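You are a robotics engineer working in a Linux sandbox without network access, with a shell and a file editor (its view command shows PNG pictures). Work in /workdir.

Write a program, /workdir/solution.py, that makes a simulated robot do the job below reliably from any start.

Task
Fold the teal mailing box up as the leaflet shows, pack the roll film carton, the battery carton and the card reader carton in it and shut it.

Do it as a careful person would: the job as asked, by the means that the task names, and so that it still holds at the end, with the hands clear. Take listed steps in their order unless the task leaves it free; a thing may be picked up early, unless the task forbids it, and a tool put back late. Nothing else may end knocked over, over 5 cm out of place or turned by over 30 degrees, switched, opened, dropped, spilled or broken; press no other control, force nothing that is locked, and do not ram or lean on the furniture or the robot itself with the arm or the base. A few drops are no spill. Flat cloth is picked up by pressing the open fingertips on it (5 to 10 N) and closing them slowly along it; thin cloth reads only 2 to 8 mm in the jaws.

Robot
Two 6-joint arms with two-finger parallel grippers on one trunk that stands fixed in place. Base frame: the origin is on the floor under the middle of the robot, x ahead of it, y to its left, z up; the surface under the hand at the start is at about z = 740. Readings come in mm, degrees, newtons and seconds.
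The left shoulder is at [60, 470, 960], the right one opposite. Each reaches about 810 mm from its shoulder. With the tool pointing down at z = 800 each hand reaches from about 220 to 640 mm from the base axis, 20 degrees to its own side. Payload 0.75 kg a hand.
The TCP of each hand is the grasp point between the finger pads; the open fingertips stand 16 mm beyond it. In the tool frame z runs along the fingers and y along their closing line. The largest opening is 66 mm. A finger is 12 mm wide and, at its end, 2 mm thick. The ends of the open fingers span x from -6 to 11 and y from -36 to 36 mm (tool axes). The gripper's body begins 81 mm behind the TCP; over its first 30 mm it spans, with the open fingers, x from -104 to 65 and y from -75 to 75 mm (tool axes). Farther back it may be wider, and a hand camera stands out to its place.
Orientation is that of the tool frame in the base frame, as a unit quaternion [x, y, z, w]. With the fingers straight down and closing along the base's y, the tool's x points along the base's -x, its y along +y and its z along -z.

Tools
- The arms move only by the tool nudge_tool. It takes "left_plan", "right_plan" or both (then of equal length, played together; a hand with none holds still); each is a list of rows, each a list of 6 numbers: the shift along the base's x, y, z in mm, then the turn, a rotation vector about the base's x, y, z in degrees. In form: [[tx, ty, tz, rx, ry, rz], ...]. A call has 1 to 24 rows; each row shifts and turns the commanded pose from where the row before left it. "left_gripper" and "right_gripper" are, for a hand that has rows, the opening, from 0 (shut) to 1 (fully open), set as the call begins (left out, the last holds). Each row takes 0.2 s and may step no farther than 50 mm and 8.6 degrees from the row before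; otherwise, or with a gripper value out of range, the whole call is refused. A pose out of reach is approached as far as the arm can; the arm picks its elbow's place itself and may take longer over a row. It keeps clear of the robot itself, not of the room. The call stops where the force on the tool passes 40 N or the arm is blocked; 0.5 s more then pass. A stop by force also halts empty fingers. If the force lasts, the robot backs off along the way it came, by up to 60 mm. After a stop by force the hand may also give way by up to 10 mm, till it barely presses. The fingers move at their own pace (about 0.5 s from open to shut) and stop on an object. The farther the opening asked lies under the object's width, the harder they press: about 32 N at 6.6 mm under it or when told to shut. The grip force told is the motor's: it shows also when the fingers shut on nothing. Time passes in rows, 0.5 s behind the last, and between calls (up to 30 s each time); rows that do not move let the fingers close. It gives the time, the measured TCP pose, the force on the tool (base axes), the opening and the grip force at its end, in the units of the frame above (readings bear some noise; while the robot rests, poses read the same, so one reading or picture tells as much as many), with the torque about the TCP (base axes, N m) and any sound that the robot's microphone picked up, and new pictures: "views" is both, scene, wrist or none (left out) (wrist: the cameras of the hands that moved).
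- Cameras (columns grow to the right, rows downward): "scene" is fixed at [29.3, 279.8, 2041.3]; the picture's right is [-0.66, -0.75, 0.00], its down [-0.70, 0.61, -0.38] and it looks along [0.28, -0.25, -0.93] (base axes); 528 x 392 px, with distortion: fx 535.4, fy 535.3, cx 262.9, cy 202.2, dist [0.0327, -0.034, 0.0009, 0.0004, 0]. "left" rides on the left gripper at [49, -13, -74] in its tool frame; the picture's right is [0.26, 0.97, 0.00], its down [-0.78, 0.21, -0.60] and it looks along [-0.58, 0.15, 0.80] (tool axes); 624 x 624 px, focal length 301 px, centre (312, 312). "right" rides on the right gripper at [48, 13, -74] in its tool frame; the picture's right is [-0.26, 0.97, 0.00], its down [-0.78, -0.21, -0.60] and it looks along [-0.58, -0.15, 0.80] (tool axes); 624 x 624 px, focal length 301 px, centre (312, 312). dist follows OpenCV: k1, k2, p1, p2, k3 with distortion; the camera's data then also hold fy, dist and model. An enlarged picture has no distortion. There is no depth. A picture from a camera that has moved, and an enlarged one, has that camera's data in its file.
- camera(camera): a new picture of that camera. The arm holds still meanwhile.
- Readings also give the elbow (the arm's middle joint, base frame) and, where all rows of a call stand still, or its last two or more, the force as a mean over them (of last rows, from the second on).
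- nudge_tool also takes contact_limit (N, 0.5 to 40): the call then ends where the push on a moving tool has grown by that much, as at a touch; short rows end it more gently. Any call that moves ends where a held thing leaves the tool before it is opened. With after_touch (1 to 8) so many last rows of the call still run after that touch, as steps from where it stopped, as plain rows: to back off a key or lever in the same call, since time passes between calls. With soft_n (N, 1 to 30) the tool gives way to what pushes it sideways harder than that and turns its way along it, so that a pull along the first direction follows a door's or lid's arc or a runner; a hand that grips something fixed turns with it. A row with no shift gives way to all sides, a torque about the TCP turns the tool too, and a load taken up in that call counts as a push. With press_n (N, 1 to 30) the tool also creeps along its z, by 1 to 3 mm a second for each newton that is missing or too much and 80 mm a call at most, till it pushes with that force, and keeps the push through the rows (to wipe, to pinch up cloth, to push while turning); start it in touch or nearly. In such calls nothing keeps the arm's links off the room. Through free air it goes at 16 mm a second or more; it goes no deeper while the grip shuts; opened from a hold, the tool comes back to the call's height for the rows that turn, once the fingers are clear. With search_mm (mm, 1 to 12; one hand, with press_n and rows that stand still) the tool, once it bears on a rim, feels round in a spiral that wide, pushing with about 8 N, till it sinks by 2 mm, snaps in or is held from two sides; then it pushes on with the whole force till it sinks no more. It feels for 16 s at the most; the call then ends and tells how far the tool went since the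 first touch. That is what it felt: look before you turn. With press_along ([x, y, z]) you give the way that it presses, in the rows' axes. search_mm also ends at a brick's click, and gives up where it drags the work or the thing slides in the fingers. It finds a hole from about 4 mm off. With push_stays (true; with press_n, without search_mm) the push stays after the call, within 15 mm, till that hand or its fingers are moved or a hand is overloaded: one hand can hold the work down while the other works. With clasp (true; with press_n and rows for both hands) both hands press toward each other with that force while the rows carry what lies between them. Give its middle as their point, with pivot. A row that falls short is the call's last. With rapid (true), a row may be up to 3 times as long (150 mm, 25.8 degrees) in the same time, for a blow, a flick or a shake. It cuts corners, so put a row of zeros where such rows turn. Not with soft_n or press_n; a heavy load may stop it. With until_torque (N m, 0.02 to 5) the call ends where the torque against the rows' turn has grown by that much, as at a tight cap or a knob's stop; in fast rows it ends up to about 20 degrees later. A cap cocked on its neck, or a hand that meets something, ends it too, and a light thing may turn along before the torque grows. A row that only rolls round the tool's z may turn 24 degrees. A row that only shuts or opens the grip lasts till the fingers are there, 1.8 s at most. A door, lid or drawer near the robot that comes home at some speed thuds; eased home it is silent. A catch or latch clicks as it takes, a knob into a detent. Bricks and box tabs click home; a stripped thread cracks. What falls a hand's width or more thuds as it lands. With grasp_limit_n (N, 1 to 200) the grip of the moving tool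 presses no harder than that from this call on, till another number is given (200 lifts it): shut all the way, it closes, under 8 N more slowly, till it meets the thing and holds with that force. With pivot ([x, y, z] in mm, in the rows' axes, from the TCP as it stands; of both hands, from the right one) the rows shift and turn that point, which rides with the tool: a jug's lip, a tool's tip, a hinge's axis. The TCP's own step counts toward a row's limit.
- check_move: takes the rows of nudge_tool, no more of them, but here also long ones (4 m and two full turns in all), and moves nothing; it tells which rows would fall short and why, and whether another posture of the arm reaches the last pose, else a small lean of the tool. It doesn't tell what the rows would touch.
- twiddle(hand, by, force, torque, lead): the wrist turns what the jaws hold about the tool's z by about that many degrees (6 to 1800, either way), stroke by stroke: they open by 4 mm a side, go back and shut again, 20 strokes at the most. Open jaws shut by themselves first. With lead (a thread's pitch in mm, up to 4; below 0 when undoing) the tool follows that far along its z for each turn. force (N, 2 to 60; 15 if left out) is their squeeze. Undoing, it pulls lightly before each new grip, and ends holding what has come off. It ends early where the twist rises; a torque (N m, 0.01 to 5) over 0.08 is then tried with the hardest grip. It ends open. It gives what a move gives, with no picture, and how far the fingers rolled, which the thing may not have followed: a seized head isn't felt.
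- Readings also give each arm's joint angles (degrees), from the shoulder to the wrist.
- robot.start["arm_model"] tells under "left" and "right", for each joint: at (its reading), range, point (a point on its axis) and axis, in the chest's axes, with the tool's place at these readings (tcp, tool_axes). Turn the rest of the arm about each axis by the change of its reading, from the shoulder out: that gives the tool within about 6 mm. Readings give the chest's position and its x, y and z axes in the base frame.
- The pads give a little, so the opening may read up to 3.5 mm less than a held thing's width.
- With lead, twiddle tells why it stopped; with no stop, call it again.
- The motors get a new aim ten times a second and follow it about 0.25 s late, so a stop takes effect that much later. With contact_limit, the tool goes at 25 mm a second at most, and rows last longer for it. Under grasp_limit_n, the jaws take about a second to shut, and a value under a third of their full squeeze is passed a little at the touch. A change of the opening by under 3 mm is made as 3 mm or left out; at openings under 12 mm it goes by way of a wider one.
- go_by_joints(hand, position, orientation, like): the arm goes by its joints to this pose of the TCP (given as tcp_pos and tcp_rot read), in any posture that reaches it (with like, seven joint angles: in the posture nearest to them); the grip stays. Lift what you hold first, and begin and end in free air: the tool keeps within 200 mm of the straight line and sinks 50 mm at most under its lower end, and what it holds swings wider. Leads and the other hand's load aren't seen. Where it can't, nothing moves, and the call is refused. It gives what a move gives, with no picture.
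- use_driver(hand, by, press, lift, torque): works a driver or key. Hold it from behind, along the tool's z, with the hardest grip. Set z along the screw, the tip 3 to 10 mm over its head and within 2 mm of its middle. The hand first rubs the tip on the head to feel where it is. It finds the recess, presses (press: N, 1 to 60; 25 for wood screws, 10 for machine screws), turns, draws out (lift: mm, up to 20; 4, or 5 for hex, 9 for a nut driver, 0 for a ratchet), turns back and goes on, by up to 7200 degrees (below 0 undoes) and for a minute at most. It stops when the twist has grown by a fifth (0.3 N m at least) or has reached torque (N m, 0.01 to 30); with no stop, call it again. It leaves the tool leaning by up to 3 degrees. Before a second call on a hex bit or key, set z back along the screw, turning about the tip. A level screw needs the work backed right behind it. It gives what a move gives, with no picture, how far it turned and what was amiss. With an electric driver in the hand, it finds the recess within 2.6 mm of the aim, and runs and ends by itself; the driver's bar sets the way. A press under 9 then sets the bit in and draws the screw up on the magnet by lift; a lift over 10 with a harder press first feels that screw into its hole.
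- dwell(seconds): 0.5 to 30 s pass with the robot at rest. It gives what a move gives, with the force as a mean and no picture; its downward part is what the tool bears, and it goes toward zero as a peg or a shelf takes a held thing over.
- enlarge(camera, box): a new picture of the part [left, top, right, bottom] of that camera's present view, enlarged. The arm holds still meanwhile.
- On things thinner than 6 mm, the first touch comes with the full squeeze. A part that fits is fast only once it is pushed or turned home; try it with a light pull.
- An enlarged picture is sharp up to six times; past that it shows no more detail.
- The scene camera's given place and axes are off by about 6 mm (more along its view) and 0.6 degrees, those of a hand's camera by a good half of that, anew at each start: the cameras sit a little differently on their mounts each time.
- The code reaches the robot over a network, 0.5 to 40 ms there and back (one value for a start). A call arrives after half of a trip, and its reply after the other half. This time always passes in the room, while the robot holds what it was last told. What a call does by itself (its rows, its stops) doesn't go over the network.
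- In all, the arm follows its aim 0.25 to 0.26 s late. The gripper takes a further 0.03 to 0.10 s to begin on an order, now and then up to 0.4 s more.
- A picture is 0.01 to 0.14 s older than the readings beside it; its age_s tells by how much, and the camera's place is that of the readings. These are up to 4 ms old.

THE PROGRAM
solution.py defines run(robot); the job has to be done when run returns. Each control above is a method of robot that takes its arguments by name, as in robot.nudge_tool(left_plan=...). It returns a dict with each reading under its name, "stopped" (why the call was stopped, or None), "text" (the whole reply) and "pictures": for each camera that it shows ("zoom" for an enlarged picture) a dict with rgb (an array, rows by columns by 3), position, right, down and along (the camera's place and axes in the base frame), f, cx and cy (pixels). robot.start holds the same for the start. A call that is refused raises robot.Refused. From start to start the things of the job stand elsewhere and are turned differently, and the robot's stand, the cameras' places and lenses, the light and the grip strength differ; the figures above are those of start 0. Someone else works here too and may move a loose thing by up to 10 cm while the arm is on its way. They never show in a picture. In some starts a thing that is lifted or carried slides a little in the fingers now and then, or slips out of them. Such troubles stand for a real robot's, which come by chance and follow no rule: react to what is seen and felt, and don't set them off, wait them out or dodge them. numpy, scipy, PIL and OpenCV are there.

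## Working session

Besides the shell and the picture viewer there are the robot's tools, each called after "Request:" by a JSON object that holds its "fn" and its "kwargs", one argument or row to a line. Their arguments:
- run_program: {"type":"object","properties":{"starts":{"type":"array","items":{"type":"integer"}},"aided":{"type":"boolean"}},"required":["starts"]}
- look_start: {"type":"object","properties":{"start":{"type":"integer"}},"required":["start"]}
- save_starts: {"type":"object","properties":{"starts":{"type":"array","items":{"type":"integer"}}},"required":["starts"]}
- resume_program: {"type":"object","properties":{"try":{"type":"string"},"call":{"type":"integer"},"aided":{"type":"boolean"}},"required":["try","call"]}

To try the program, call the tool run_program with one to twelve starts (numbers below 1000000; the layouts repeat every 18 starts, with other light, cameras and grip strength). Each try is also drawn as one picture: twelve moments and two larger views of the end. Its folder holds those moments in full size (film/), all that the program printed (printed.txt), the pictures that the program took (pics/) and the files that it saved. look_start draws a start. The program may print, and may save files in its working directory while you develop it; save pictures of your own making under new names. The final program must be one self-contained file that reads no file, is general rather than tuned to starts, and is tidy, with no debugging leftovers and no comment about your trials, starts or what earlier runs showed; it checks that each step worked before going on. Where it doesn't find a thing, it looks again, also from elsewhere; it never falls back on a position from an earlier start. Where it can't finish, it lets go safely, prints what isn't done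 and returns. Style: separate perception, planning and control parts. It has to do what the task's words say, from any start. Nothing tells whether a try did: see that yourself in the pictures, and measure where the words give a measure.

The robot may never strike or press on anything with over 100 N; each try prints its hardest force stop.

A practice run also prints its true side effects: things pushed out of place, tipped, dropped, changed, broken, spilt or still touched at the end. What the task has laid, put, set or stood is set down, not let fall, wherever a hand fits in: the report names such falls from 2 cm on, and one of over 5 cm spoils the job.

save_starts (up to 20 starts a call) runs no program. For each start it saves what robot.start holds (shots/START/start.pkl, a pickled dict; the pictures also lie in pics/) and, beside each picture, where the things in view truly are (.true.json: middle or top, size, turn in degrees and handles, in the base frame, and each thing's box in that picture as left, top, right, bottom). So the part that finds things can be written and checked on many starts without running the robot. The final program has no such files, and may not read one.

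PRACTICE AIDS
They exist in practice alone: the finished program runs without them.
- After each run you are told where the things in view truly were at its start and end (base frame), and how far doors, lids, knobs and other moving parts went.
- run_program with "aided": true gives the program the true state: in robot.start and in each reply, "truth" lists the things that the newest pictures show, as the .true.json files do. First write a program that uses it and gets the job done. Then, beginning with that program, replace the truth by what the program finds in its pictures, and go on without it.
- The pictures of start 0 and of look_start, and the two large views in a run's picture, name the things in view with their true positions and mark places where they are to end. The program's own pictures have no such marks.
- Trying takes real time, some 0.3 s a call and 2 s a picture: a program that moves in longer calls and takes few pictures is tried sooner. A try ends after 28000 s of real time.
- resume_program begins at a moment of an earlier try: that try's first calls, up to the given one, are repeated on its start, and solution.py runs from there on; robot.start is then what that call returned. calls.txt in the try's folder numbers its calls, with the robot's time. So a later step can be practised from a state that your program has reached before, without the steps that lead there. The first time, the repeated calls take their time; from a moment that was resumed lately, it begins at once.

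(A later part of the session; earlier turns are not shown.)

```bash
cd /workdir; sed -n 1,380p dev/h_plan.py
```

```text
def facing(z, x):
    """Tool axes with the fingers along z and the tool's x as near to x as may be."""
    z = unit(z)
    y = unit(np.cross(z, x))
    return np.stack([np.cross(y, z), y, z], 1)


def leaning(heading, lean, roll=0.0):
    """Tool axes: fingers down but tipped by `lean` toward the compass direction `heading`, the camera on the
    side they come from, then rolled about the fingers."""
    return turn(EZ * heading) @ turn(EY * -lean) @ np.diag([-1.0, 1, -1]) @ turn(EZ * roll)


def placed(point, axes, tool_point=(3, 0, 16)):
    """The tool pose with these axes that puts a point of the tool (the tip of the shut fingers) at a place."""
    return pose(np.asarray(point, float) - axes @ tool_point, axes)


READY = vec(30, 10, 100, 0, 60, 0)


def posture(arm, tool):
    """Joint angles for a tool pose with the wrist bent the usual way; None if there are none."""
    q = arm.kin.solve(tool, READY)
    if q is not None and q[4] < 0:
        q = np.r_[q[:3], wrap(q[3] + 180), -q[4], wrap(q[5] + 180)]
    if q is not None:
        q[3:] = wrap(q[3:])
    return q if arm.kin.margin(q) > 4 else None


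def bearing(arm, point):
    return np.degrees(np.arctan2(*(np.asarray(point)[1::-1] - arm.kin.shoulder[1::-1])))


def finger_section(opening, back):
    """Points on the fingers' surface at this distance behind their end, in the tool's frame."""
    low, high = -2 - 0.38 * min(back, 71), 8.5 + 0.176 * back + max(0, min(back, 66) - 54) * 0.57
    faces = 0.1 * back, 1.5 + min(0.435 * back, 15.5 + 0.176 * back)
    return np.array([(x, side * (opening / 2 + y), 16 - back)
                     for y in faces for x in np.linspace(low, high, 3) for side in (-1, 1)])


@lru_cache
def finger_points(opening):
    return np.concatenate([finger_section(opening, back) for back in (0, 4, 9, 14, 20, 27, 35, 44, 54, 66, 78)])


def block(xs, ys, zs, spacing=20):
    axes = [np.linspace(a, b, int(abs(b - a) / spacing) + 2) for a, b in (xs, ys, zs)]
    return np.stack(np.meshgrid(*axes), -1).reshape(-1, 3)


BODY = np.concatenate([block((-22, 20), (-76, 76), (-74, -100)), block((-110, -40), (-26, 26), (-90, -140)),
                       block((20, 63), (-25, 25), (-71, -90)), block((-25, 25), (-30, 30), (-110, -220))])


def hand_points(tool, opening):
    return apply(tool, np.concatenate([finger_points(opening), BODY]))


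def parking(arm, eye):
    """A posture at the arm's own side in which it hides little of the table from the scene camera."""
    rays = np.concatenate([block((190, 540), (-60, 470), (TABLE_Z, TABLE_Z), 35),
                           block((290, 620), (-390, -100), (TABLE_Z, TABLE_Z), 35)]) - eye
    rays /= np.linalg.norm(rays, axis=1)[:, None]
    choices = []
    for rank, (x, y, z) in enumerate(((300, 480, 980), (280, 560, 940), (240, 640, 900), (130, 720, 900), (20, 740, 900))):
        point = vec(x, -y * arm.kin.sign, z)
        q = posture(arm, placed(point, leaning(bearing(arm, point), 0)))
        if q is not None:
            tool, joints, _ = arm.kin.chain(q)
            links = np.concatenate([np.linspace(joints[1:3], joints[2:4], 8).reshape(-1, 3), apply(tool, BODY[::4])])
            apart = np.linalg.norm(np.cross(links[:, None] - eye, rays), axis=2).min(0)
            choices.append(((apart < 40).sum() + 3 * rank, q))
    return min(choices, key=lambda choice: choice[0])[1]


def overlook(arm, point, height):
    """A tool pose from which the hand's camera looks down on a point of the table."""
    heading = bearing(arm, point)
    reach = np.clip(np.linalg.norm(point[:2] - arm.kin.shoulder[:2]) - 0.5 * height, 220, 480)
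    return placed((*arm.kin.shoulder[:2] + reach * vec(cosd(heading), sind(heading)), point[2] + height), leaning(heading, 0))


def survey_postures(arm, box):
    """Postures from which the hand's camera sees the flat blank from many sides, one after the other."""
    middle = apply(box, (0, 50, 0))
    middle[:2] = np.clip(middle[:2], (280, -50), (400, 200))
    heading = bearing(arm, middle)
    postures = []
    for swing, lean, roll, height in ((0, 5, 0, 140), (-60, 30, 10, 105), (-60, 35, 80, 100), (0, 40, 130, 100),
                                      (60, 35, 50, 95), (50, 30, -50, 115), (0, 45, -120, 95), (0, 20, -70, 95)):
        axes = leaning(heading + swing, lean, roll + swing)
        sight = axes @ nominal_mount(arm.hand)[:3, 2]
        tip = middle + height * EZ - np.r_[unit(sight[:2]) * min(90, -height * np.hypot(*sight[:2]) / sight[2]), 0]
        for back in range(0, 200, 10):
            tool = placed(tip - back * vec(cosd(heading), sind(heading), 0), axes)
            tool[0, 3] -= max(0.0, hand_points(tool, 66)[:, 0].max() - 470)
            q = posture(arm, tool)
            if q is not None and 35 < q[2] < 150 and abs(q[3]) < 95 and 18 < q[4] < 115:
                postures.append(q)
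                break
    return postures


def crease_frame(angles, name):
    """A frame on a crease, in the box's frame: x along the crease's axis, y the way the panel points at an
    angle of zero, z the way it folds."""
    parent, point, axis, _ = PANELS[name]
    return panel_poses(angles)[parent] @ pose(point, np.stack([axis, np.cross(EZ, axis), EZ], 1))


def on_arc(frame, angle, radius, along=0.0, lift=0.0):
    """The point at this radius on a panel folded by this angle, `lift` off its middle plane toward its inside."""
    return apply(frame, (along, radius * cosd(angle) - lift * sind(angle), radius * sind(angle) + lift * cosd(angle)))


def lowest_tip(axes, opening=0.0, side=1):
    """The point of a finger's end that touches a level surface first."""
    slope = axes[2, 0]
    return vec(3.25 if abs(slope) < 0.03 else -2 if slope > 0 else 8.5, side * opening / 2, 16)


class Room:
    """What a hand has to keep clear of."""

    FAR, FAR_SLOPE = 490.0, 0.5
    RIGHT, RIGHT_HEIGHT = -60.0, 42.0

    def __init__(self, box, angles, far=FAR, cartons=()):
        self.table, self.far = box[2, 3], far
        self.cards = {name: (inverse(box @ m), np.r_[PANELS[name][3].min(0), 0], np.r_[PANELS[name][3].max(0), CARD])
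                      for name, m in panel_poses(angles).items()}
        self.lying = {name for name, m in panel_poses(angles).items() if m[2, 2] > 0.99}
        for carton in cartons:
            self.cards[carton.name] = inverse(carton.place), carton.size * (-0.5, -0.5, 0), carton.size * (0.5, 0.5, 1)

    def to_card(self, points, but=()):
        nearest = np.inf
        for name, (back, low, high) in self.cards.items():
            if name not in but:
                p = apply(back, points)
                nearest = min(nearest, np.linalg.norm(np.maximum(np.maximum(low - p, p - high), 0), axis=1).min())
        return nearest

    def clearance(self, tools, opening, working=True, but=()):
        """The least distance (mm) of a hand at these poses. Working fingers may touch the table and the card."""
        fingers, body = (np.concatenate([apply(tool, part) for tool in tools]) for part in (finger_points(opening), BODY))
        x, y, z = np.concatenate([fingers, body]).T
        free = body if working else np.concatenate([fingers, body])
        height = z - self.table
        return min(np.maximum(x - PLATE_X, z - PLATE_Z).min(),
                   np.maximum(self.far + self.FAR_SLOPE * height - x, self.RIGHT - y).min(),
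                   np.maximum(y - self.RIGHT, height - self.RIGHT_HEIGHT).min() if not working else np.inf,
                   free[:, 2].min() - self.table, self.to_card(free, but) - 4)


def slack(arm, tools):
    """How many degrees the arm keeps from its joints' ends, from a stretched elbow and from a straight wrist."""
    q, least = posture(arm, tools[0]), np.inf
    for tool in tools:
        q = None if q is None else arm.kin.solve(tool, q)
        if q is None:
            return -99.0
        least = min(least, arm.kin.margin(q) - 3, q[2] - 27, q[4] - 10, 110 - abs(q[3]))
    return least


def strained_slack(arm, mark, opening):
    """A push is made by aiming beyond the mark. That aim, too, has to be in reach and clear of the robot."""
    q = posture(arm, mark.tool)
    if q is None:
        return -99.0
    q = q + arm.strain_of(q, mark.push)
    x, _, z = hand_points(arm.kin.forward(q), opening).T
    return min(3 * (arm.kin.margin(q) - 2), np.maximum(x - PLATE_X, z - PLATE_Z).min())


def swept(tools, opening):
    return cKDTree(np.concatenate([hand_points(tool, opening) for tool in tools]))


def gap(first, second):
    """The least distance between the spaces that two hands sweep."""
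    small, large = sorted((first, second), key=lambda tree: tree.n)
    return min(large.query(small.data, distance_upper_bound=40)[0].min(), 40.0)


class Stroke:
    """A way for one hand to do something: an opening (mm) and named runs of marks in the box's frame.
    `cost` tells how much less it is liked than others. `touches` names the standing panels that the fingers
    may come near, `moves` the panels that will have left their place, and `shared` the runs for which the other
    hand's work is planned, if not all."""

    def __init__(self, opening, cost=0.0, touches=PANELS, moves=(), shared=(), **runs):
        self.opening, self.cost, self.runs = opening, cost, runs
        self.touches, self.moves, self.shared = touches, moves, shared

    def marks(self, box, *names):
        return [mark.seen_from(box) for name in names or self.runs for mark in self.runs[name]]

    def seen_from(self, frame):
        return Stroke(self.opening, self.cost, self.touches, self.moves, self.shared,
                      **{name: self.marks(frame, name) for name in self.runs})

    def tools(self, box, *names):
        kept = []
        for mark in self.marks(box, *names):
            if all(np.abs(mark.tool - tool).max() > 10 or np.abs(mark.tool - tool)[:3, :3].max() > 0.15 for tool in kept):
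                kept.append(mark.tool)
        return kept

    @property
    def widest(self):
        return max(mark.opening or self.opening for marks in self.runs.values() for mark in marks)


ENOUGH = 16.0


def rated(arm, strokes, box, room):
    """Those of the strokes that can be done, each with the least of its margins and the space it sweeps."""
    found = []
    for stroke in strokes:
        tools = stroke.tools(box)
        margin = min(slack(arm, tools), ENOUGH)
        if margin > 0:
            margin = min(margin, strained_slack(arm, max(stroke.marks(box), key=lambda mark: mark.push @ mark.push),
                                                stroke.widest))
        if margin > 0:
            descent = np.concatenate([apply(tools[0], finger_points(stroke.opening)) + z * EZ for z in range(0, 41, 8)])
            margin = min(margin, room.clearance(tools, stroke.widest, but=stroke.moves), 3 * (room.to_card(descent) - 3))
        if margin > 0 and stroke.touches is not PANELS:
            fingers = np.concatenate([apply(tool, finger_points(stroke.opening)) for tool in tools])
            margin = min(margin, 2 * (room.to_card(fingers, room.lying.union(stroke.touches)) - 4))
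        if margin > 0:
            found.append((margin, stroke, swept(stroke.tools(box, *stroke.shared), stroke.widest)))
    return found


def best_pair(first, second):
    """Of two hands' rated strokes, the two that go together best, and their worth."""
    def worth(a, b, apart=np.inf):
        margin = min(a[0], b[0], apart - 12)
        return margin - a[1].cost - b[1].cost if margin > 0 else -np.inf

    best = -np.inf, None, None
    for a, b in sorted(product(first, second), key=lambda pair: -worth(*pair)):
        if worth(a, b) <= best[0]:
            break
        best = max(best, (worth(a, b, gap(a[2], b[2])), a[1], b[1]), key=lambda choice: choice[0])
    return best


def best_team(work, *helps):
    """The rated stroke of one hand that goes best with each of several jobs of the other hand.
    Gives its worth, the stroke and the other hand's strokes."""
    best = -np.inf,
    for choice in sorted(work, key=lambda choice: choice[1].cost - choice[0]):
        if choice[0] - choice[1].cost <= best[0]:
            break
        pairs = [best_pair([choice], job) for job in helps]
        worth = min((pair[0] for pair in pairs), default=choice[0] - choice[1].cost)
        best = max(best, (worth, choice[1], *(pair[2] for pair in pairs)), key=lambda team: team[0])
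    return best


def gap_to(arm, space):
    """The least distance from an arm's hand and forearm to the space that the other hand sweeps."""
    tool, joints, _ = arm.kin.chain(arm.joints)
    return min(gap(space, swept([tool], round(arm.opening))), space.query(np.linspace(*joints[2:4], 20))[0].min() - 36)


def route(arm, goal, opening, room, other, lowest=0, forced=False):
    """A clear path in free air, no lower than this over the table, from where the arm is aimed to a tool pose,
    which it comes down on. If `forced`, the best path is taken however tight it is."""
    end = posture(arm, goal)
    if end is None:
        raise Trouble(f"the {arm.hand} hand can't reach {goal[:3, 3].round()}")
    width, best = max(opening, round(arm.opening)), (-np.inf, None)
    for back, height in product((0, 50, 110, 200), (50, 100, 150, 220, 290)):
        over = []
        for tool in (arm.aimed_tool, goal):
            rise = pose((0, 0, max(room.table + max(height, lowest) - apply(tool, (3, 0, 16))[2], 0))) @ tool
            over.append([rise, pose(back * unit(vec(0, -arm.kin.sign, 0))) @ rise])
        try:
            up = arm.line([Mark(tool) for tool in over[0]], (arm.aim, NO_PUSH))
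            down = arm.line([Mark(tool) for tool in over[1]], (end, NO_PUSH))[::-1]
        except Trouble:
            continue
        across = arm.swing(down[0][0], up[-1][0])
        tools = [arm.kin.forward(q) for q in np.linspace(up[-1][0], down[0][0], 2 * len(across) + 1)]
        margin = min(room.clearance(tools, width, working=False) - 4, min(q[4] for q, _ in up + down) - 6, 12)
        if other:
            tools += [arm.kin.forward(q) for q, _ in up[1:] + down[:-1]]
            margin = min(margin, gap_to(other, swept(tools, width)) - 8)
        if margin > best[0]:
            best = margin, up + across + down[1:] + [(end, NO_PUSH)]
        if margin >= 12:
            break
    if best[1] is None or best[0] < -2 and not forced:
        raise Trouble(f"the {arm.hand} hand finds no clear way")
    return [step for step, before in zip(best[1], [None] + best[1])
            if before is None or np.abs(step[0] - before[0]).max() > 1e-3]


def holds(arm, box, spots, force=19):
    """Strokes that press the shut fingers on the card at one of these spots."""
    for rank, spot in enumerate(spots):
        for axes, lean in natural_axes(arm, box, (*spot, 0), (0, 10, 20, 28, 36, 44, 52), swings=(0, 25, 50)):
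            over, on = (placed((*spot, z), axes, lowest_tip(axes)) for z in (CARD + 12, CARD))
            yield Stroke(0, 1.5 * rank + lean / 20, (), press=[Mark(over), Mark(on, speed=40), Mark(on, -force * EZ)])


def next_stage(box, station):
    """Where to slide the box next on its way to a station. A blank that has to turn far does so about its middle,
    where there is room for that, and by no more than the fingertips can follow at one go."""
    left = yaw_of(inverse(box) @ station)
    if abs(left) < 50:
        return station
    yaw = yaw_of(box) + left / np.ceil(abs(left) / 42)
    return flat_pose(378, 175, yaw, box[2, 3]) @ pose((0, -58, 0))


def stages_between(box, goal):
    shift = inverse(box) @ goal
    steps = int((np.linalg.norm(shift[:2, 3]) + 2.5 * abs(yaw_of(shift))) / 15) + 1
    return [blend(box, goal, s) for s in np.linspace(0, 1, steps + 1)]


def drags(arm, stages, room, force=9):
    """Strokes, in the base frame, that press a fingertip on the card and slide it through these poses."""
    box = stages[0]
    own = -arm.kin.sign * stages[len(stages) // 2][1, :2]
    spots = [np.clip((0, 40) + radius * own, (-65, -100), (65, 225)) for radius in (85, 135, 45, 5)]
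    for margin, stroke, _ in rated(arm, holds(arm, box, spots, force), box, room):
        last = stroke.runs["press"][-1]
        way = [(stage @ last.tool)[:3, 3] for stage in stages]
        pull = 0.8 * force * unit(way[-1] - way[0] + 1e-6)
        yield Stroke(0, stroke.cost + (ENOUGH - margin) / 2, moves=PANELS, press=stroke.marks(box),
                     slide=[Mark(stage @ last.tool, last.push + pull) for stage in stages])


def tows(arm, stages, angles):
    """Strokes, in the base frame, that pinch a standing wall and slide the box through these poses."""
    locked = is_locked(angles)
    walls = ["front"] if locked else [name for name in ("sideL", "sideR") if angles[name] > 45]
    for name, along, lean, tilt, flip in product(walls, (0, -30, 30), (0, 14, -14, 28, -28), (0, 6), (1, -1)):
        wall = crease_frame({}, name) @ pose(rotation=turn(EX * (90 if locked else angles[name])))
        axes = turn(EX * -tilt) @ turn(EZ * lean) @ facing(-EY, flip * EX)
        over, on = (wall @ placed((along, height, 3.5 * locked), axes) for height in (74, 37))
        yield Stroke(36, abs(along) / 30 + abs(lean) / 14 + tilt / 3 + 5 * (arm.kin.sign * stages[0][1, 1] < 0),
                     moves=PANELS,
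                     grip=[Mark(stages[0] @ over), Mark(stages[0] @ on)] + [Mark(stages[0] @ on, opening=0)] * 5,
                     slide=[Mark(stage @ on, speed=100) for stage in stages],
                     ease=[Mark(stages[-1] @ on, opening=36)] * 2 + [Mark(stages[-1] @ over, opening=36)])


def normal_at(frame, angle):
    return frame[:3, :3] @ (0, -sind(angle), cosd(angle))


def radial_at(frame, angle):
    return frame[:3, :3] @ (0, cosd(angle), sind(angle))


WIDTHS = dict(sideL=53.3, sideR=53.3, inner=52.1, wingL=45.0, wingR=45.0, flap=44.5)


def across_crease(name):
    """Ways to set the open jaws across a crease: the cost, the place along it, the tool's axes in the crease's
    frame, the side of the tool whose finger is the outer one, and the lean along the crease."""
    places = dict(wingL=(207, 195), wingR=(-207, -195), inner=(0, -15, 15)).get(name, (0, -25, 25, -45, 45))
    for (rank, along), lean, side in product(enumerate(places), (0, 12, -12, 25, -25), (1, -1)):
        yield 1.5 * rank + abs(lean) / 16, along, turn(EY * lean) @ np.diag([-side, side, -1.0]), side, lean


def levers(name, press=21):
    """Strokes that lift a panel's edge off the table. One fingertip presses on the card just inside the crease,
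```

```bash
cd /workdir; sed -n 380,745p dev/h_plan.py
```

```text
    """Strokes that lift a panel's edge off the table. One fingertip presses on the card just inside the crease,
    the jaws pinch between there and the edge, and the hand rocks over. The fingertip's lower corner leads.
    All along the hand pushes toward the crease, so that the squeeze bears on the edge."""
    frame, width = crease_frame({}, name), WIDTHS[name]
    for (cost, along, axes, side, lean), highest in product(across_crease(name), (47, 42)):
        def rocked(rock, span, back, height=0.0, down=0.0, inward=0.0, **more):
            turned = frame[:3, :3] @ turn(EX * rock) @ turn(EZ * -5 * np.sign(lean)) @ axes
            pivot = apply(frame, (along, -back, CARD / 2 + height))
            return Mark(placed(pivot, turned, lowest_tip(turned, span, -side)), -down * EZ - inward * frame[:3, 1], **more)

        span = int(width + 11)
        yield Stroke(span, cost + (47 - highest) / 2,
                     press=[rocked(-3, span, 3.5, 15, opening=span), rocked(-3, span, 3.5, speed=40, opening=span),
                            rocked(-3, span, 3.5, 0, press, opening=span)],
                     pinch=[rocked(-3, width + 3, 4, 0, press, 3, speed=10, opening=0)] * 3,
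                     lift=[rocked(highest * share, width + 2, 6 + 3 * share, 0, press, 7, speed=30)
                           for share in (0.07, 0.2, 0.4, 0.6, 0.8, 1)]
                     + [rocked(highest - 5, width + 1, 8, 0, 4, speed=30)],
                     back=[rocked(highest - 10, span, 8, 5, opening=span)] * 2 + [rocked(15, span, 3, 14, opening=span)])


def folds(angles, name, deepest, opening=64):
    """Strokes in which the outer finger's inner face gets behind a panel's raised edge, takes it all the way and
    lets it come back."""
    frame, first = crease_frame(angles, name), 12 if angles[name] < 45 else angles[name] - 10
    for cost, along, axes, side, _ in across_crease(name):
        axes = frame[:3, :3] @ turn(EX * -11) @ axes

        def behind(angle, beyond=0.0, depth=9.0):
            slant = min(angle + 17, 90)
            radius = WIDTHS[name] + beyond - depth * sind(slant)
            point = on_arc(frame, angle, radius, along, -CARD / 2 - depth * cosd(slant))
            return placed(point, axes, lowest_tip(axes, opening, side))

        yield Stroke(opening, cost,
                     fold=[Mark(behind(first, 9 * (first < 30)), speed=80), Mark(behind(first + 1), speed=60)]
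                     + [Mark(behind(a), 5 * normal_at(frame, a) - 3 * radial_at(frame, a), 80)
                        for a in np.linspace(first + 9, deepest, max(int(deepest - first) // 12, 2))]
                     + [Mark(behind(deepest), -18 * EZ)] * 2 * (deepest > 160),
                     ease=[Mark(behind(a)) for a in np.arange(deepest - 18, 0.59 * deepest - 35, -18)])


FRONT = ("front", "top", "inner")


def on_inner_wall(front, top, inner, radius, along=0.0):
    """A point on the outer face of the inner wall with the three creases at these angles, and the way into that face."""
    m = panel_poses(dict(front=front, top=top, inner=inner))["inner"]
    return apply(m, (along, PANELS["inner"][1][1] - radius, 0)), m[:3, 2]


def front_lifts(angles, highest=64):
    """Strokes that take the inner wall by its faces and raise the front wall with it."""
    first, top, inner = (angles[name] for name in FRONT)
    rests = 0.59 * (highest - 16)
    for along, lean, flip in product((0, 25, -25), (0, 12, -12, 24, -24), (1, -1)):
        def at(front, bend=0.0, radius=27, **more):
            point, into = on_inner_wall(front, top, inner + bend, radius, along)
            tilt = np.clip(90 - front - top - inner - bend, -8, 26)
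            axes = turn(EX * tilt) @ turn(EY * lean) @ facing(-EZ, flip * EX)
            return Mark(placed(point + into * CARD / 2, axes), speed=80, **more)

        bends = np.interp(np.linspace(0, 1, 7), (0, 0.3, 1), (0, 8, 40 - top - inner))
        yield Stroke(36, abs(along) / 25 + abs(lean) / 12, moves=FRONT,
                     grip=[at(first, radius=70), at(first)] + [at(first, opening=0)] * 3,
                     lift=[at(front, bend) for front, bend in zip(np.linspace(first, highest, 7), bends)] + [at(rests + 3)],
                     ease=[at(rests + 3, opening=36)] * 2 + [at(rests + 3, radius=70, opening=36)])


def inner_creasings(angles):
    """Strokes that crease the inner wall alone. The flank of the shut fingers bears on its raised end and swings
    it up while pushing hard toward the front wall, which keeps the strip between the two flat."""
    hinge = vec(0, PANELS["top"][1][1], CARD / 2)
    resting = on_inner_wall(*(angles[name] for name in FRONT), WIDTHS["inner"])[0]
    for lean, flip, last_tilt in product((0, 12, -12, 24, -24), (1, -1), (15, 8, 0)):
        def at(end, force=NO_PUSH, tilt=0.0):
            axes = turn(EX * -tilt) @ turn(EY * lean) @ facing(-EZ, flip * EX)
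            return Mark(touching(axes, end, EY, 14), force, 50)

        def bearing_on(top, inner, force):
            end, into = on_inner_wall(0, top, inner, WIDTHS["inner"])
            return at(end, force * unit(hinge - end) + min(6, top / 3) * into, last_tilt * inner / 90)

        start = np.maximum(resting, (0, -np.inf, 19))
        yield Stroke(0, abs(lean) / 24 + (15 - last_tilt) / 4,
                     press=[at(start - 12 * EY), at(start), at(start, 8 * unit(hinge - start)), bearing_on(12, 8, 16)],
                     fold=[bearing_on(15, inner, force) for inner, force in
                           ((12, 25), (22, 25), (35, 22), (48, 18), (60, 15), (72, 13), (84, 12))],
                     ease=[at(on_inner_wall(0, 15, 84, WIDTHS["inner"])[0], tilt=last_tilt), at(on_inner_wall(0, 5, 30, 62)[0] + 12 * EZ)])


def rolls(angles, along):
    """Strokes in which one finger stands the front wall up and tips the inner wall over the ears (`tip`), and later
    rolls it down while the other finger comes down outside the front wall, till the two pinch the walls together.
    The tipping ends with a step back: a front wall that leans in would be in the way of the side walls. Once a side
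    wall is upright, the front wall is pushed against it (`square`) and the inner wall is laid level (`level`)."""
    low, end = (on_inner_wall(*(angles[name] for name in FRONT), radius)[0] for radius in (22, 55))
    first, radius = np.degrees(np.arctan2(low[2], -71.5 - low[1])), np.hypot(low[2], 71.5 + low[1])
    for lean, tilt in product((0, 12, -12, 24, -24), (15, 24)):
        def at(y, z, push=(0, 0), opening=64, slant=1.0):
            axes = turn(EX * (4 + (tilt - 4) * slant)) @ turn(EY * lean * slant) @ np.diag([-1.0, 1, -1])
            return Mark(placed((along, y, z), axes, lowest_tip(axes, max(opening, 9))), (0, *push), 70, opening)

        def inside(y, z, opening, push=(0, 0)):
            return at(y, z, push, opening, opening / 64)

        arc = [at(-71.5 - r * cosd(a), 1.5 + r * sind(a), (4 * sind(a), 4 * cosd(a)), opening)
               for a, r, opening in zip(np.linspace(min(first, 110), 119, 7), np.linspace(max(radius, 70), 77, 7),
                                        (24, 24, 44, 44, 64, 64, 64))]
        yield Stroke(24, abs(lean) / 12 + (tilt > 20), shared=["tip"],
                     tip=[at(min(low[1], end[1]) - 16, max(low[2], 30), opening=24), *arc,
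                          at(-33, 65, (0, -5)), at(-41, 64, (-2, -5))],
                     square=[at(-40, 65, (0, -6)), at(-28, 65, (0, -6))],
                     level=[at(-28, 59, (0, -7))],
                     roll=[at(-25, 57, (1, -6)), at(-24, 44, (0, -7)), inside(-29, 31, 54, (-2, -6)),
                           inside(-36, 22, 42, (-2, -4))],
                     pinch=[inside(-47, 20, 29)] * 2 + [inside(-63, 20, 0)] * 3,
                     ease=[inside(-48, 20, 40), inside(-42, 45, 50), inside(-40, 80, 50)],
                     undo=[inside(-36, 22, 42), inside(-26, 33, 56), at(-22, 48)],
                     back=[at(-26, 68), at(-45, 95), at(-70, 110)])


def strip_presses(places=(-66, 66, -55, 55), across=-68, force=17):
    """Strokes that press on the strip on top of the double front wall, the fingers' ends across it."""
    for along, lean, yaw, flip in product(places, (10, 20, 30), (0, 25, -25), (1, -1)):
        axes = turn(EZ * yaw) @ turn(EY * lean * np.sign(along)) @ facing(-EZ, flip * EY)
        over, on = (placed((along, across, z), axes) for z in (74, 60))
        yield Stroke(0, lean / 20 + abs(yaw) / 25 + (abs(along) > 60),
                     press=[Mark(over), Mark(on, speed=40), Mark(on, -force * EZ)])


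def touching(axes, point, normal, depth):
    """The tool pose in which the shut fingers, `depth` mm behind their end, push on a point along a normal."""
    section = finger_section(0, depth)
    middle = section.mean(0)
    return placed(point - normal * ((section - middle) @ axes.T @ normal).max(), axes, middle)


def natural_axes(arm, box, point, leans, rolls=(90, -90, 0, 180), swings=(0, 25)):
    """Tool axes, in the box's frame, that suit an arm at a point of the box, each with its lean."""
    for swing, lean, roll in product(swings, leans, rolls):
        if lean or not swing:
            yield box[:3, :3].T @ leaning(bearing(arm, apply(box, point)) + swing * arm.kin.sign, lean, roll), lean


def ear_pushes(arm, box, angles, name):
    """Strokes that swing an ear round its crease, far enough to stay, and let it come back. They push low and
    far out on the ear, since a push elsewhere tips the side wall instead. Once the side wall is held, the ear is
    pressed flat on it: it has to stay square, or the back wall would jam under it."""
    frame = crease_frame(angles, name)
    upward = np.sign(PANELS[name][3][0, 0] * PANELS[name][2][0])
    first, deepest, squeeze = (angles[name], 174, 11) if is_locked(angles) else (angles[name], 145, 0)
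    for axes, lean in natural_axes(arm, box, on_arc(frame, 0, 0, 110 * upward), (10, 20, 30, 40), range(0, 360, 45),
                                   (-50, -25, 0, 25, 50, 75)):
        def at(angle, lift=-CARD / 2, force=0.0):
            normal = unit(normal_at(frame, angle) * (1, 1, 0))
            point = on_arc(frame, angle, np.interp(angle, (30, 90), (55, 44)), 109 * upward)
            return Mark(touching(axes, point + lift * normal, normal, 6), force * normal, 80)

        def at_upper_edge(angle):
            upper = apply(inverse(frame @ pose(rotation=turn(EX * angle))) @ at(angle).tool, finger_section(0, 34))
            return upper[:, 1].min(), upper[:, 2].max()

        lever, overhang = at_upper_edge(first)
        if (lever > 38 or first > 45) and overhang < 30:
            yield Stroke(0, max(52 - lever, 0) / 2 * (first < 45) + max(overhang - 15, 0) / 2
                         + max(at_upper_edge(deepest)[1], 0) * squeeze / 20, moves=[name],
                         fold=[at(first, -max(overhang, 0) - 13)] + [at(a) for a in np.linspace(first, deepest, 11)]
                         + [at(deepest, force=squeeze)] * 2 * (squeeze > 0),
                         ease=[at(a) for a in np.arange(deepest - 25, 0.59 * deepest - 50, -22)])


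def side_pushes(arm, box, angles, name, deepest=102, places=(0,)):
    """Strokes that push a side wall upright by its upper edge and let it come back."""
    frame = crease_frame(angles, name)
    inward = -frame[:3, 1]
    for rank, place in enumerate(places):
        for axes, lean in natural_axes(arm, box, on_arc(frame, 90, 53), (0, 10, 20, 30, 40), range(0, 360, 45), (0, 25, 50)):
            def at(angle, lift=-CARD / 2):
                return Mark(touching(axes, on_arc(frame, angle, 53) + lift * inward + place * EY, inward, 22), speed=80)

            overhang = max(0.0, -axes[:, 2] @ inward)
            yield Stroke(0, 2 * rank + lean / 10 + 30 * overhang,
                         fold=[at(angles[name], -14), at(angles[name]), at(80), at(deepest)], ease=[at(60)])


def ear_presses(angles, name):
    """Strokes that pinch an ear and press it down on the base, which stands its side wall upright."""
    side = PANELS[name][0]
    x, y = np.sign(PANELS[name][3][0])

    def spot(angle):
        return apply(panel_poses({**angles, side: angle})[name], (x * 120, y * 116, CARD / 2))

    across = unit(panel_poses({**angles, side: 85})[name][:3, 2] * (1, 1, 0))
    across *= np.sign(across[1])
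    for lean, tilt, flip in product((0, 14, -14, 28, -28), (0, 10), (1, -1)):
        along = np.cross(across, EZ)
        axes = turn(along * -tilt) @ turn(across * lean) @ np.stack([-flip * along, flip * across, -EZ], 1)
        start = spot(angles[side])
        yield Stroke(26, abs(lean) / 14 + tilt / 5,
                     grip=[Mark(placed(start + 28 * EZ, axes)), Mark(placed(start, axes), speed=80)]
                     + [Mark(placed(start, axes), opening=0)] * 3,
                     press=[Mark(placed(spot(a), axes), -force * EZ, 60) for a, force in ((82, 6), (93, 11), (93, 11))],
                     ease=[Mark(placed(spot(86), axes), speed=60), Mark(placed(spot(86), axes), opening=26)])


PACKING = {"roll film": (0, 39.5, 0), "battery": (-31, -15, 90), "card reader": (31, -15, 90)}
HOLD = vec(73, 53)
HOVER = 78.0


def is_packed(carton):
    """Whether a carton, given in the box's frame, lies where it leaves room for the wings and the flap."""
    return (np.abs(carton.corners()[:, :2] - (0, 1.7)) < HOLD + 3).all()


def packing_places(carton, packed):
    """Free places for a carton in the box's frame: first those near the planned one that leave the most room."""
    x, y, yaw = PACKING[carton.name]
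    taken = Room(pose(-1000 * EZ), {}, cartons=packed)
    rim = block(*[(-side / 2, side / 2) for side in carton.size[:2]], (5, 5), 6)
    free, chosen = [], []
    for dx, dy, turned in product(range(-96, 97, 4), range(-84, 85, 2), (0, 90)):
        place = flat_pose(x + dx, y + dy, yaw + turned, CARD)
        points = apply(place, rim)
        spare = (HOLD + 2.5 - np.abs(points[:, :2] - (0, 1.7))).min()
        if spare > 1 and (spare := min(spare, taken.to_card(points), 4.5)) > 1:
            free.append((np.linalg.norm((dx, dy, turned / 3)) - 8 * spare, place))
    for _, place in sorted(free, key=lambda choice: choice[0]):
        if all(np.linalg.norm(place[:3, 3] - other[:3, 3]) > 7 for other in chosen):
            chosen.append(place)
            yield place


def carton_grips():
    """Tool poses, in a carton's frame, that grip it across its width, the best liked first."""
    for cost, lean, tilt in sorted((abs(lean) / 10 + abs(tilt) / 3, lean, tilt) for lean, tilt
                                   in product((0, 12, -12, 24, -24, 34, -34), (0, 5, -5, 10, -10))):
        for flip in (1, -1):
            yield cost, placed((0, 0, 5), turn(EX * tilt) @ turn(EY * lean) @ facing(-EZ, flip * EX), (-1, 0, 16))


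def onto_carton(place, grip, opening):
    """A stroke, in the base frame, that lowers the hand to its grip on a carton at this place."""
    return Stroke(opening, touches=(), lower=[Mark(pose(z * EZ) @ place @ grip, speed=100) for z in (HOVER, 0)])


def best_carry(arm, carton, goal, room):
    """The grip with which the arm can best take a carton to a place in the base frame.
    Gives its worth, the grip, and the carton's pose there."""
    def margin(place, grip, spare):
        found = rated(arm, [onto_carton(place, grip, min(carton.size[1] + spare, 66))], np.eye(4), room)
        return found[0][0] if found else -np.inf

    best = -np.inf,
    for cost, grip in carton_grips():
        if ENOUGH - cost <= best[0]:
            break
        taking = margin(carton.place, grip, 24)
        for place in (goal, goal @ flat_pose(0, 0, 180)) if taking - cost > best[0] else ():
            best = max(best, (min(taking, margin(place, grip, 9)) - cost, grip, place), key=lambda choice: choice[0])
    return best


COVER = ("back", "lid", "flap", "wingL", "wingR")
LID_CREASE, FLAP_CREASE = PANELS["lid"][1][1], PANELS["flap"][1][1]


def lid_lifts(angles):
    """Strokes that take the flap by its faces and raise the back wall and the lid with it."""
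    for lean, flip, highest in product((0, 15, -15, 30, -30), (1, -1), (80, 70)):
        def at(back, flap, radius=22, **more):
            m = panel_poses(dict(back=back, flap=flap))["flap"]
            axes = m[:3, :3] @ turn(EZ * lean) @ facing(-EY, flip * EX)
            return Mark(placed(apply(m, (0, FLAP_CREASE + radius, CARD / 2)), axes), speed=120, **more)

        back, flap = angles["back"] + 0.7 * angles["lid"], angles["flap"] + 0.3 * angles["lid"]
        rests = 0.59 * (highest - 16)
        yield Stroke(36, abs(lean) / 15 + (80 - highest) / 3, moves=COVER,
                     grip=[at(back, flap, 65), at(back, flap)] + [at(back, flap, opening=0)] * 3,
                     lift=[at(a, np.interp(a, (0, 45, 80), (flap, 55, 42))) for a in np.linspace(back, highest, 8)[1:]]
                     + [at(a, 50) for a in np.linspace(highest, rests, 4)[1:]],
                     ease=[at(rests, 50, opening=36)] * 2 + [at(rests, 50, 65, opening=36)])


SHUT_FINGERS = np.concatenate([finger_section(0, back) for back in range(0, 50, 2)])


def against(m, axes, y, end):
    """The tool pose in which the shut fingers touch the outer face of a panel (pose m) that ends at `end`,
    their tip at `y`."""
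    tool = placed(apply(m, (0, y, 0)), axes)
    points = apply(inverse(m) @ tool, SHUT_FINGERS)
    return pose(-points[points[:, 1] <= end, 2].max() * m[:3, 2]) @ tool


HANDED_OVER = dict(back=90, lid=44)


def lid_pushes(angles):
    """Strokes that push the lid over from behind till the wings are between the side walls, and later back the
    box up by its back wall."""
    for lean, swing, roll in product((30, 38), (0, 20, -20), (0, 90, 180, -90)):
        axes = leaning(swing - 90, lean, roll)

        def at(back, lid, radius, force=0.0, clear=0.0):
            m = panel_poses(dict(back=back, lid=lid))["lid"]
            return Mark(pose(clear * EY) @ against(m, axes, LID_CREASE + radius, FLAP_CREASE + 1), force * m[:3, 2], 120)

        back, lid, last = angles["back"], angles["lid"], HANDED_OVER["lid"]
        behind = against(panel_poses(dict(back=88))["back"], axes, LID_CREASE - 10, LID_CREASE + 1)
        yield Stroke(0, abs(swing) / 20 + (roll != 0), moves=COVER,
                     lift=[at(back, lid, 108, clear=45), at(back, lid, 108)]
                     + [at(a, lid, 108, 2) for a in np.linspace(back, 91, 6)[1:]],
                     fold=[at(91, a, 105, 3) for a in np.linspace(lid, last, 6)[1:]],
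                     prop=[at(91, last, 105, clear=30), Mark(pose((0, 25, 20)) @ behind), Mark(pose(15 * EY) @ behind),
                           Mark(behind, speed=60)],
                     brace=[Mark(behind, -3 * EY)],
                     ease=[Mark(pose(15 * EY) @ behind), Mark(pose((0, 25, 20)) @ behind)])


def flap_pushes(angles, force=20, span=50):
    """Strokes that first hold the box by its front wall and then take the lid over. With the jaws astride the
    flap's crease, one finger steers the flap in behind the front wall and the other brings the lid down."""
    over_box = Room(np.eye(4), {**angles, **HANDED_OVER})
    for lean, sideways, side in product((38, 46), (0, 12, -12), (1, -1)):
        def tilted(by):
            return turn(EX * by) @ turn(EY * sideways) @ np.diag([-side, side, -1.0])

        def on_flap(lid, flap, least=3, radius=30, clear=0.0):
            m = panel_poses(dict(back=89, lid=lid, flap=flap))["flap"]
            axes = tilted(max(np.degrees(np.arcsin(radius * sind(flap) / span)) + lid - 91, least))
            push = np.interp(flap, (angles["flap"], 105), (0, 4.5)) * m[:3, 2] - 2 * EZ * (least < 4)
            return Mark(placed(apply(m, (0, FLAP_CREASE + radius, -clear)), axes, lowest_tip(axes, span, -side)), push, 60, span)

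        def on_lid(lid, tilt, force):
            m, axes = panel_poses(dict(back=89, lid=lid))["lid"], tilted(tilt)
            return Mark(placed(apply(m, (0, FLAP_CREASE - 44, 0)), axes, lowest_tip(axes, 64, side)), -force * EZ, 60, 64)

        over, on = (placed((0, -68, z), tilted(lean), lowest_tip(tilted(lean))) for z in (72, 57.5))
        flap = angles["flap"]
        if over_box.to_card(hand_points(on, 0), set(PANELS) - set(COVER)) > 7:
            yield Stroke(0, abs(sideways) / 12, moves=COVER, shared=["press", "take"],
                         press=[Mark(over), Mark(on, speed=40), Mark(on, force * vec(0, 0.3, -1))],
                         take=[Mark(on), Mark(pose((0, -35, 20)) @ on), Mark(pose((0, -35, 115)) @ on),
                               on_flap(44, flap, lean, clear=16), on_flap(44, flap, lean), on_flap(53, flap + 14, lean)],
                         fold=[on_flap(54, flap + 16), on_flap(57, 80), on_flap(60, 92), on_flap(63, 101), on_flap(66, 105)],
                         tuck=[on_flap(71, 104), on_flap(76, 101)],
                         shut=[on_lid(77, 6, 6), on_lid(80, 0, 8), on_lid(86, 0, 10), on_lid(91, 3, 12), on_lid(91, 3, 18)],
                         ease=[on_lid(91, 3, 0), on_lid(85, 0, 0), on_lid(75, 0, 0)])


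def lid_presses(angles):
    """Strokes that press the lid down near its flap."""
    for lean, swing, roll in product((10, 20, 30), (0, 25, -25), (0, 90, 180, -90)):
        axes = leaning(swing + 90, lean, roll)

        def at(lid, force=0.0):
            m = panel_poses(dict(back=88, lid=lid))["lid"]
            return Mark(against(m, axes, FLAP_CREASE - 16, FLAP_CREASE), -force * EZ, 50)

        first = min(angles["lid"] + angles["back"] - 88, 88)
        yield Stroke(0, abs(swing) / 25 + lean / 20, moves=COVER,
                     press=[at(first - 10), at(first), at((first + 92) / 2, 6), at(92, 9), at(92, 20)],
                     ease=[at(92), at(86), at(78)])
```

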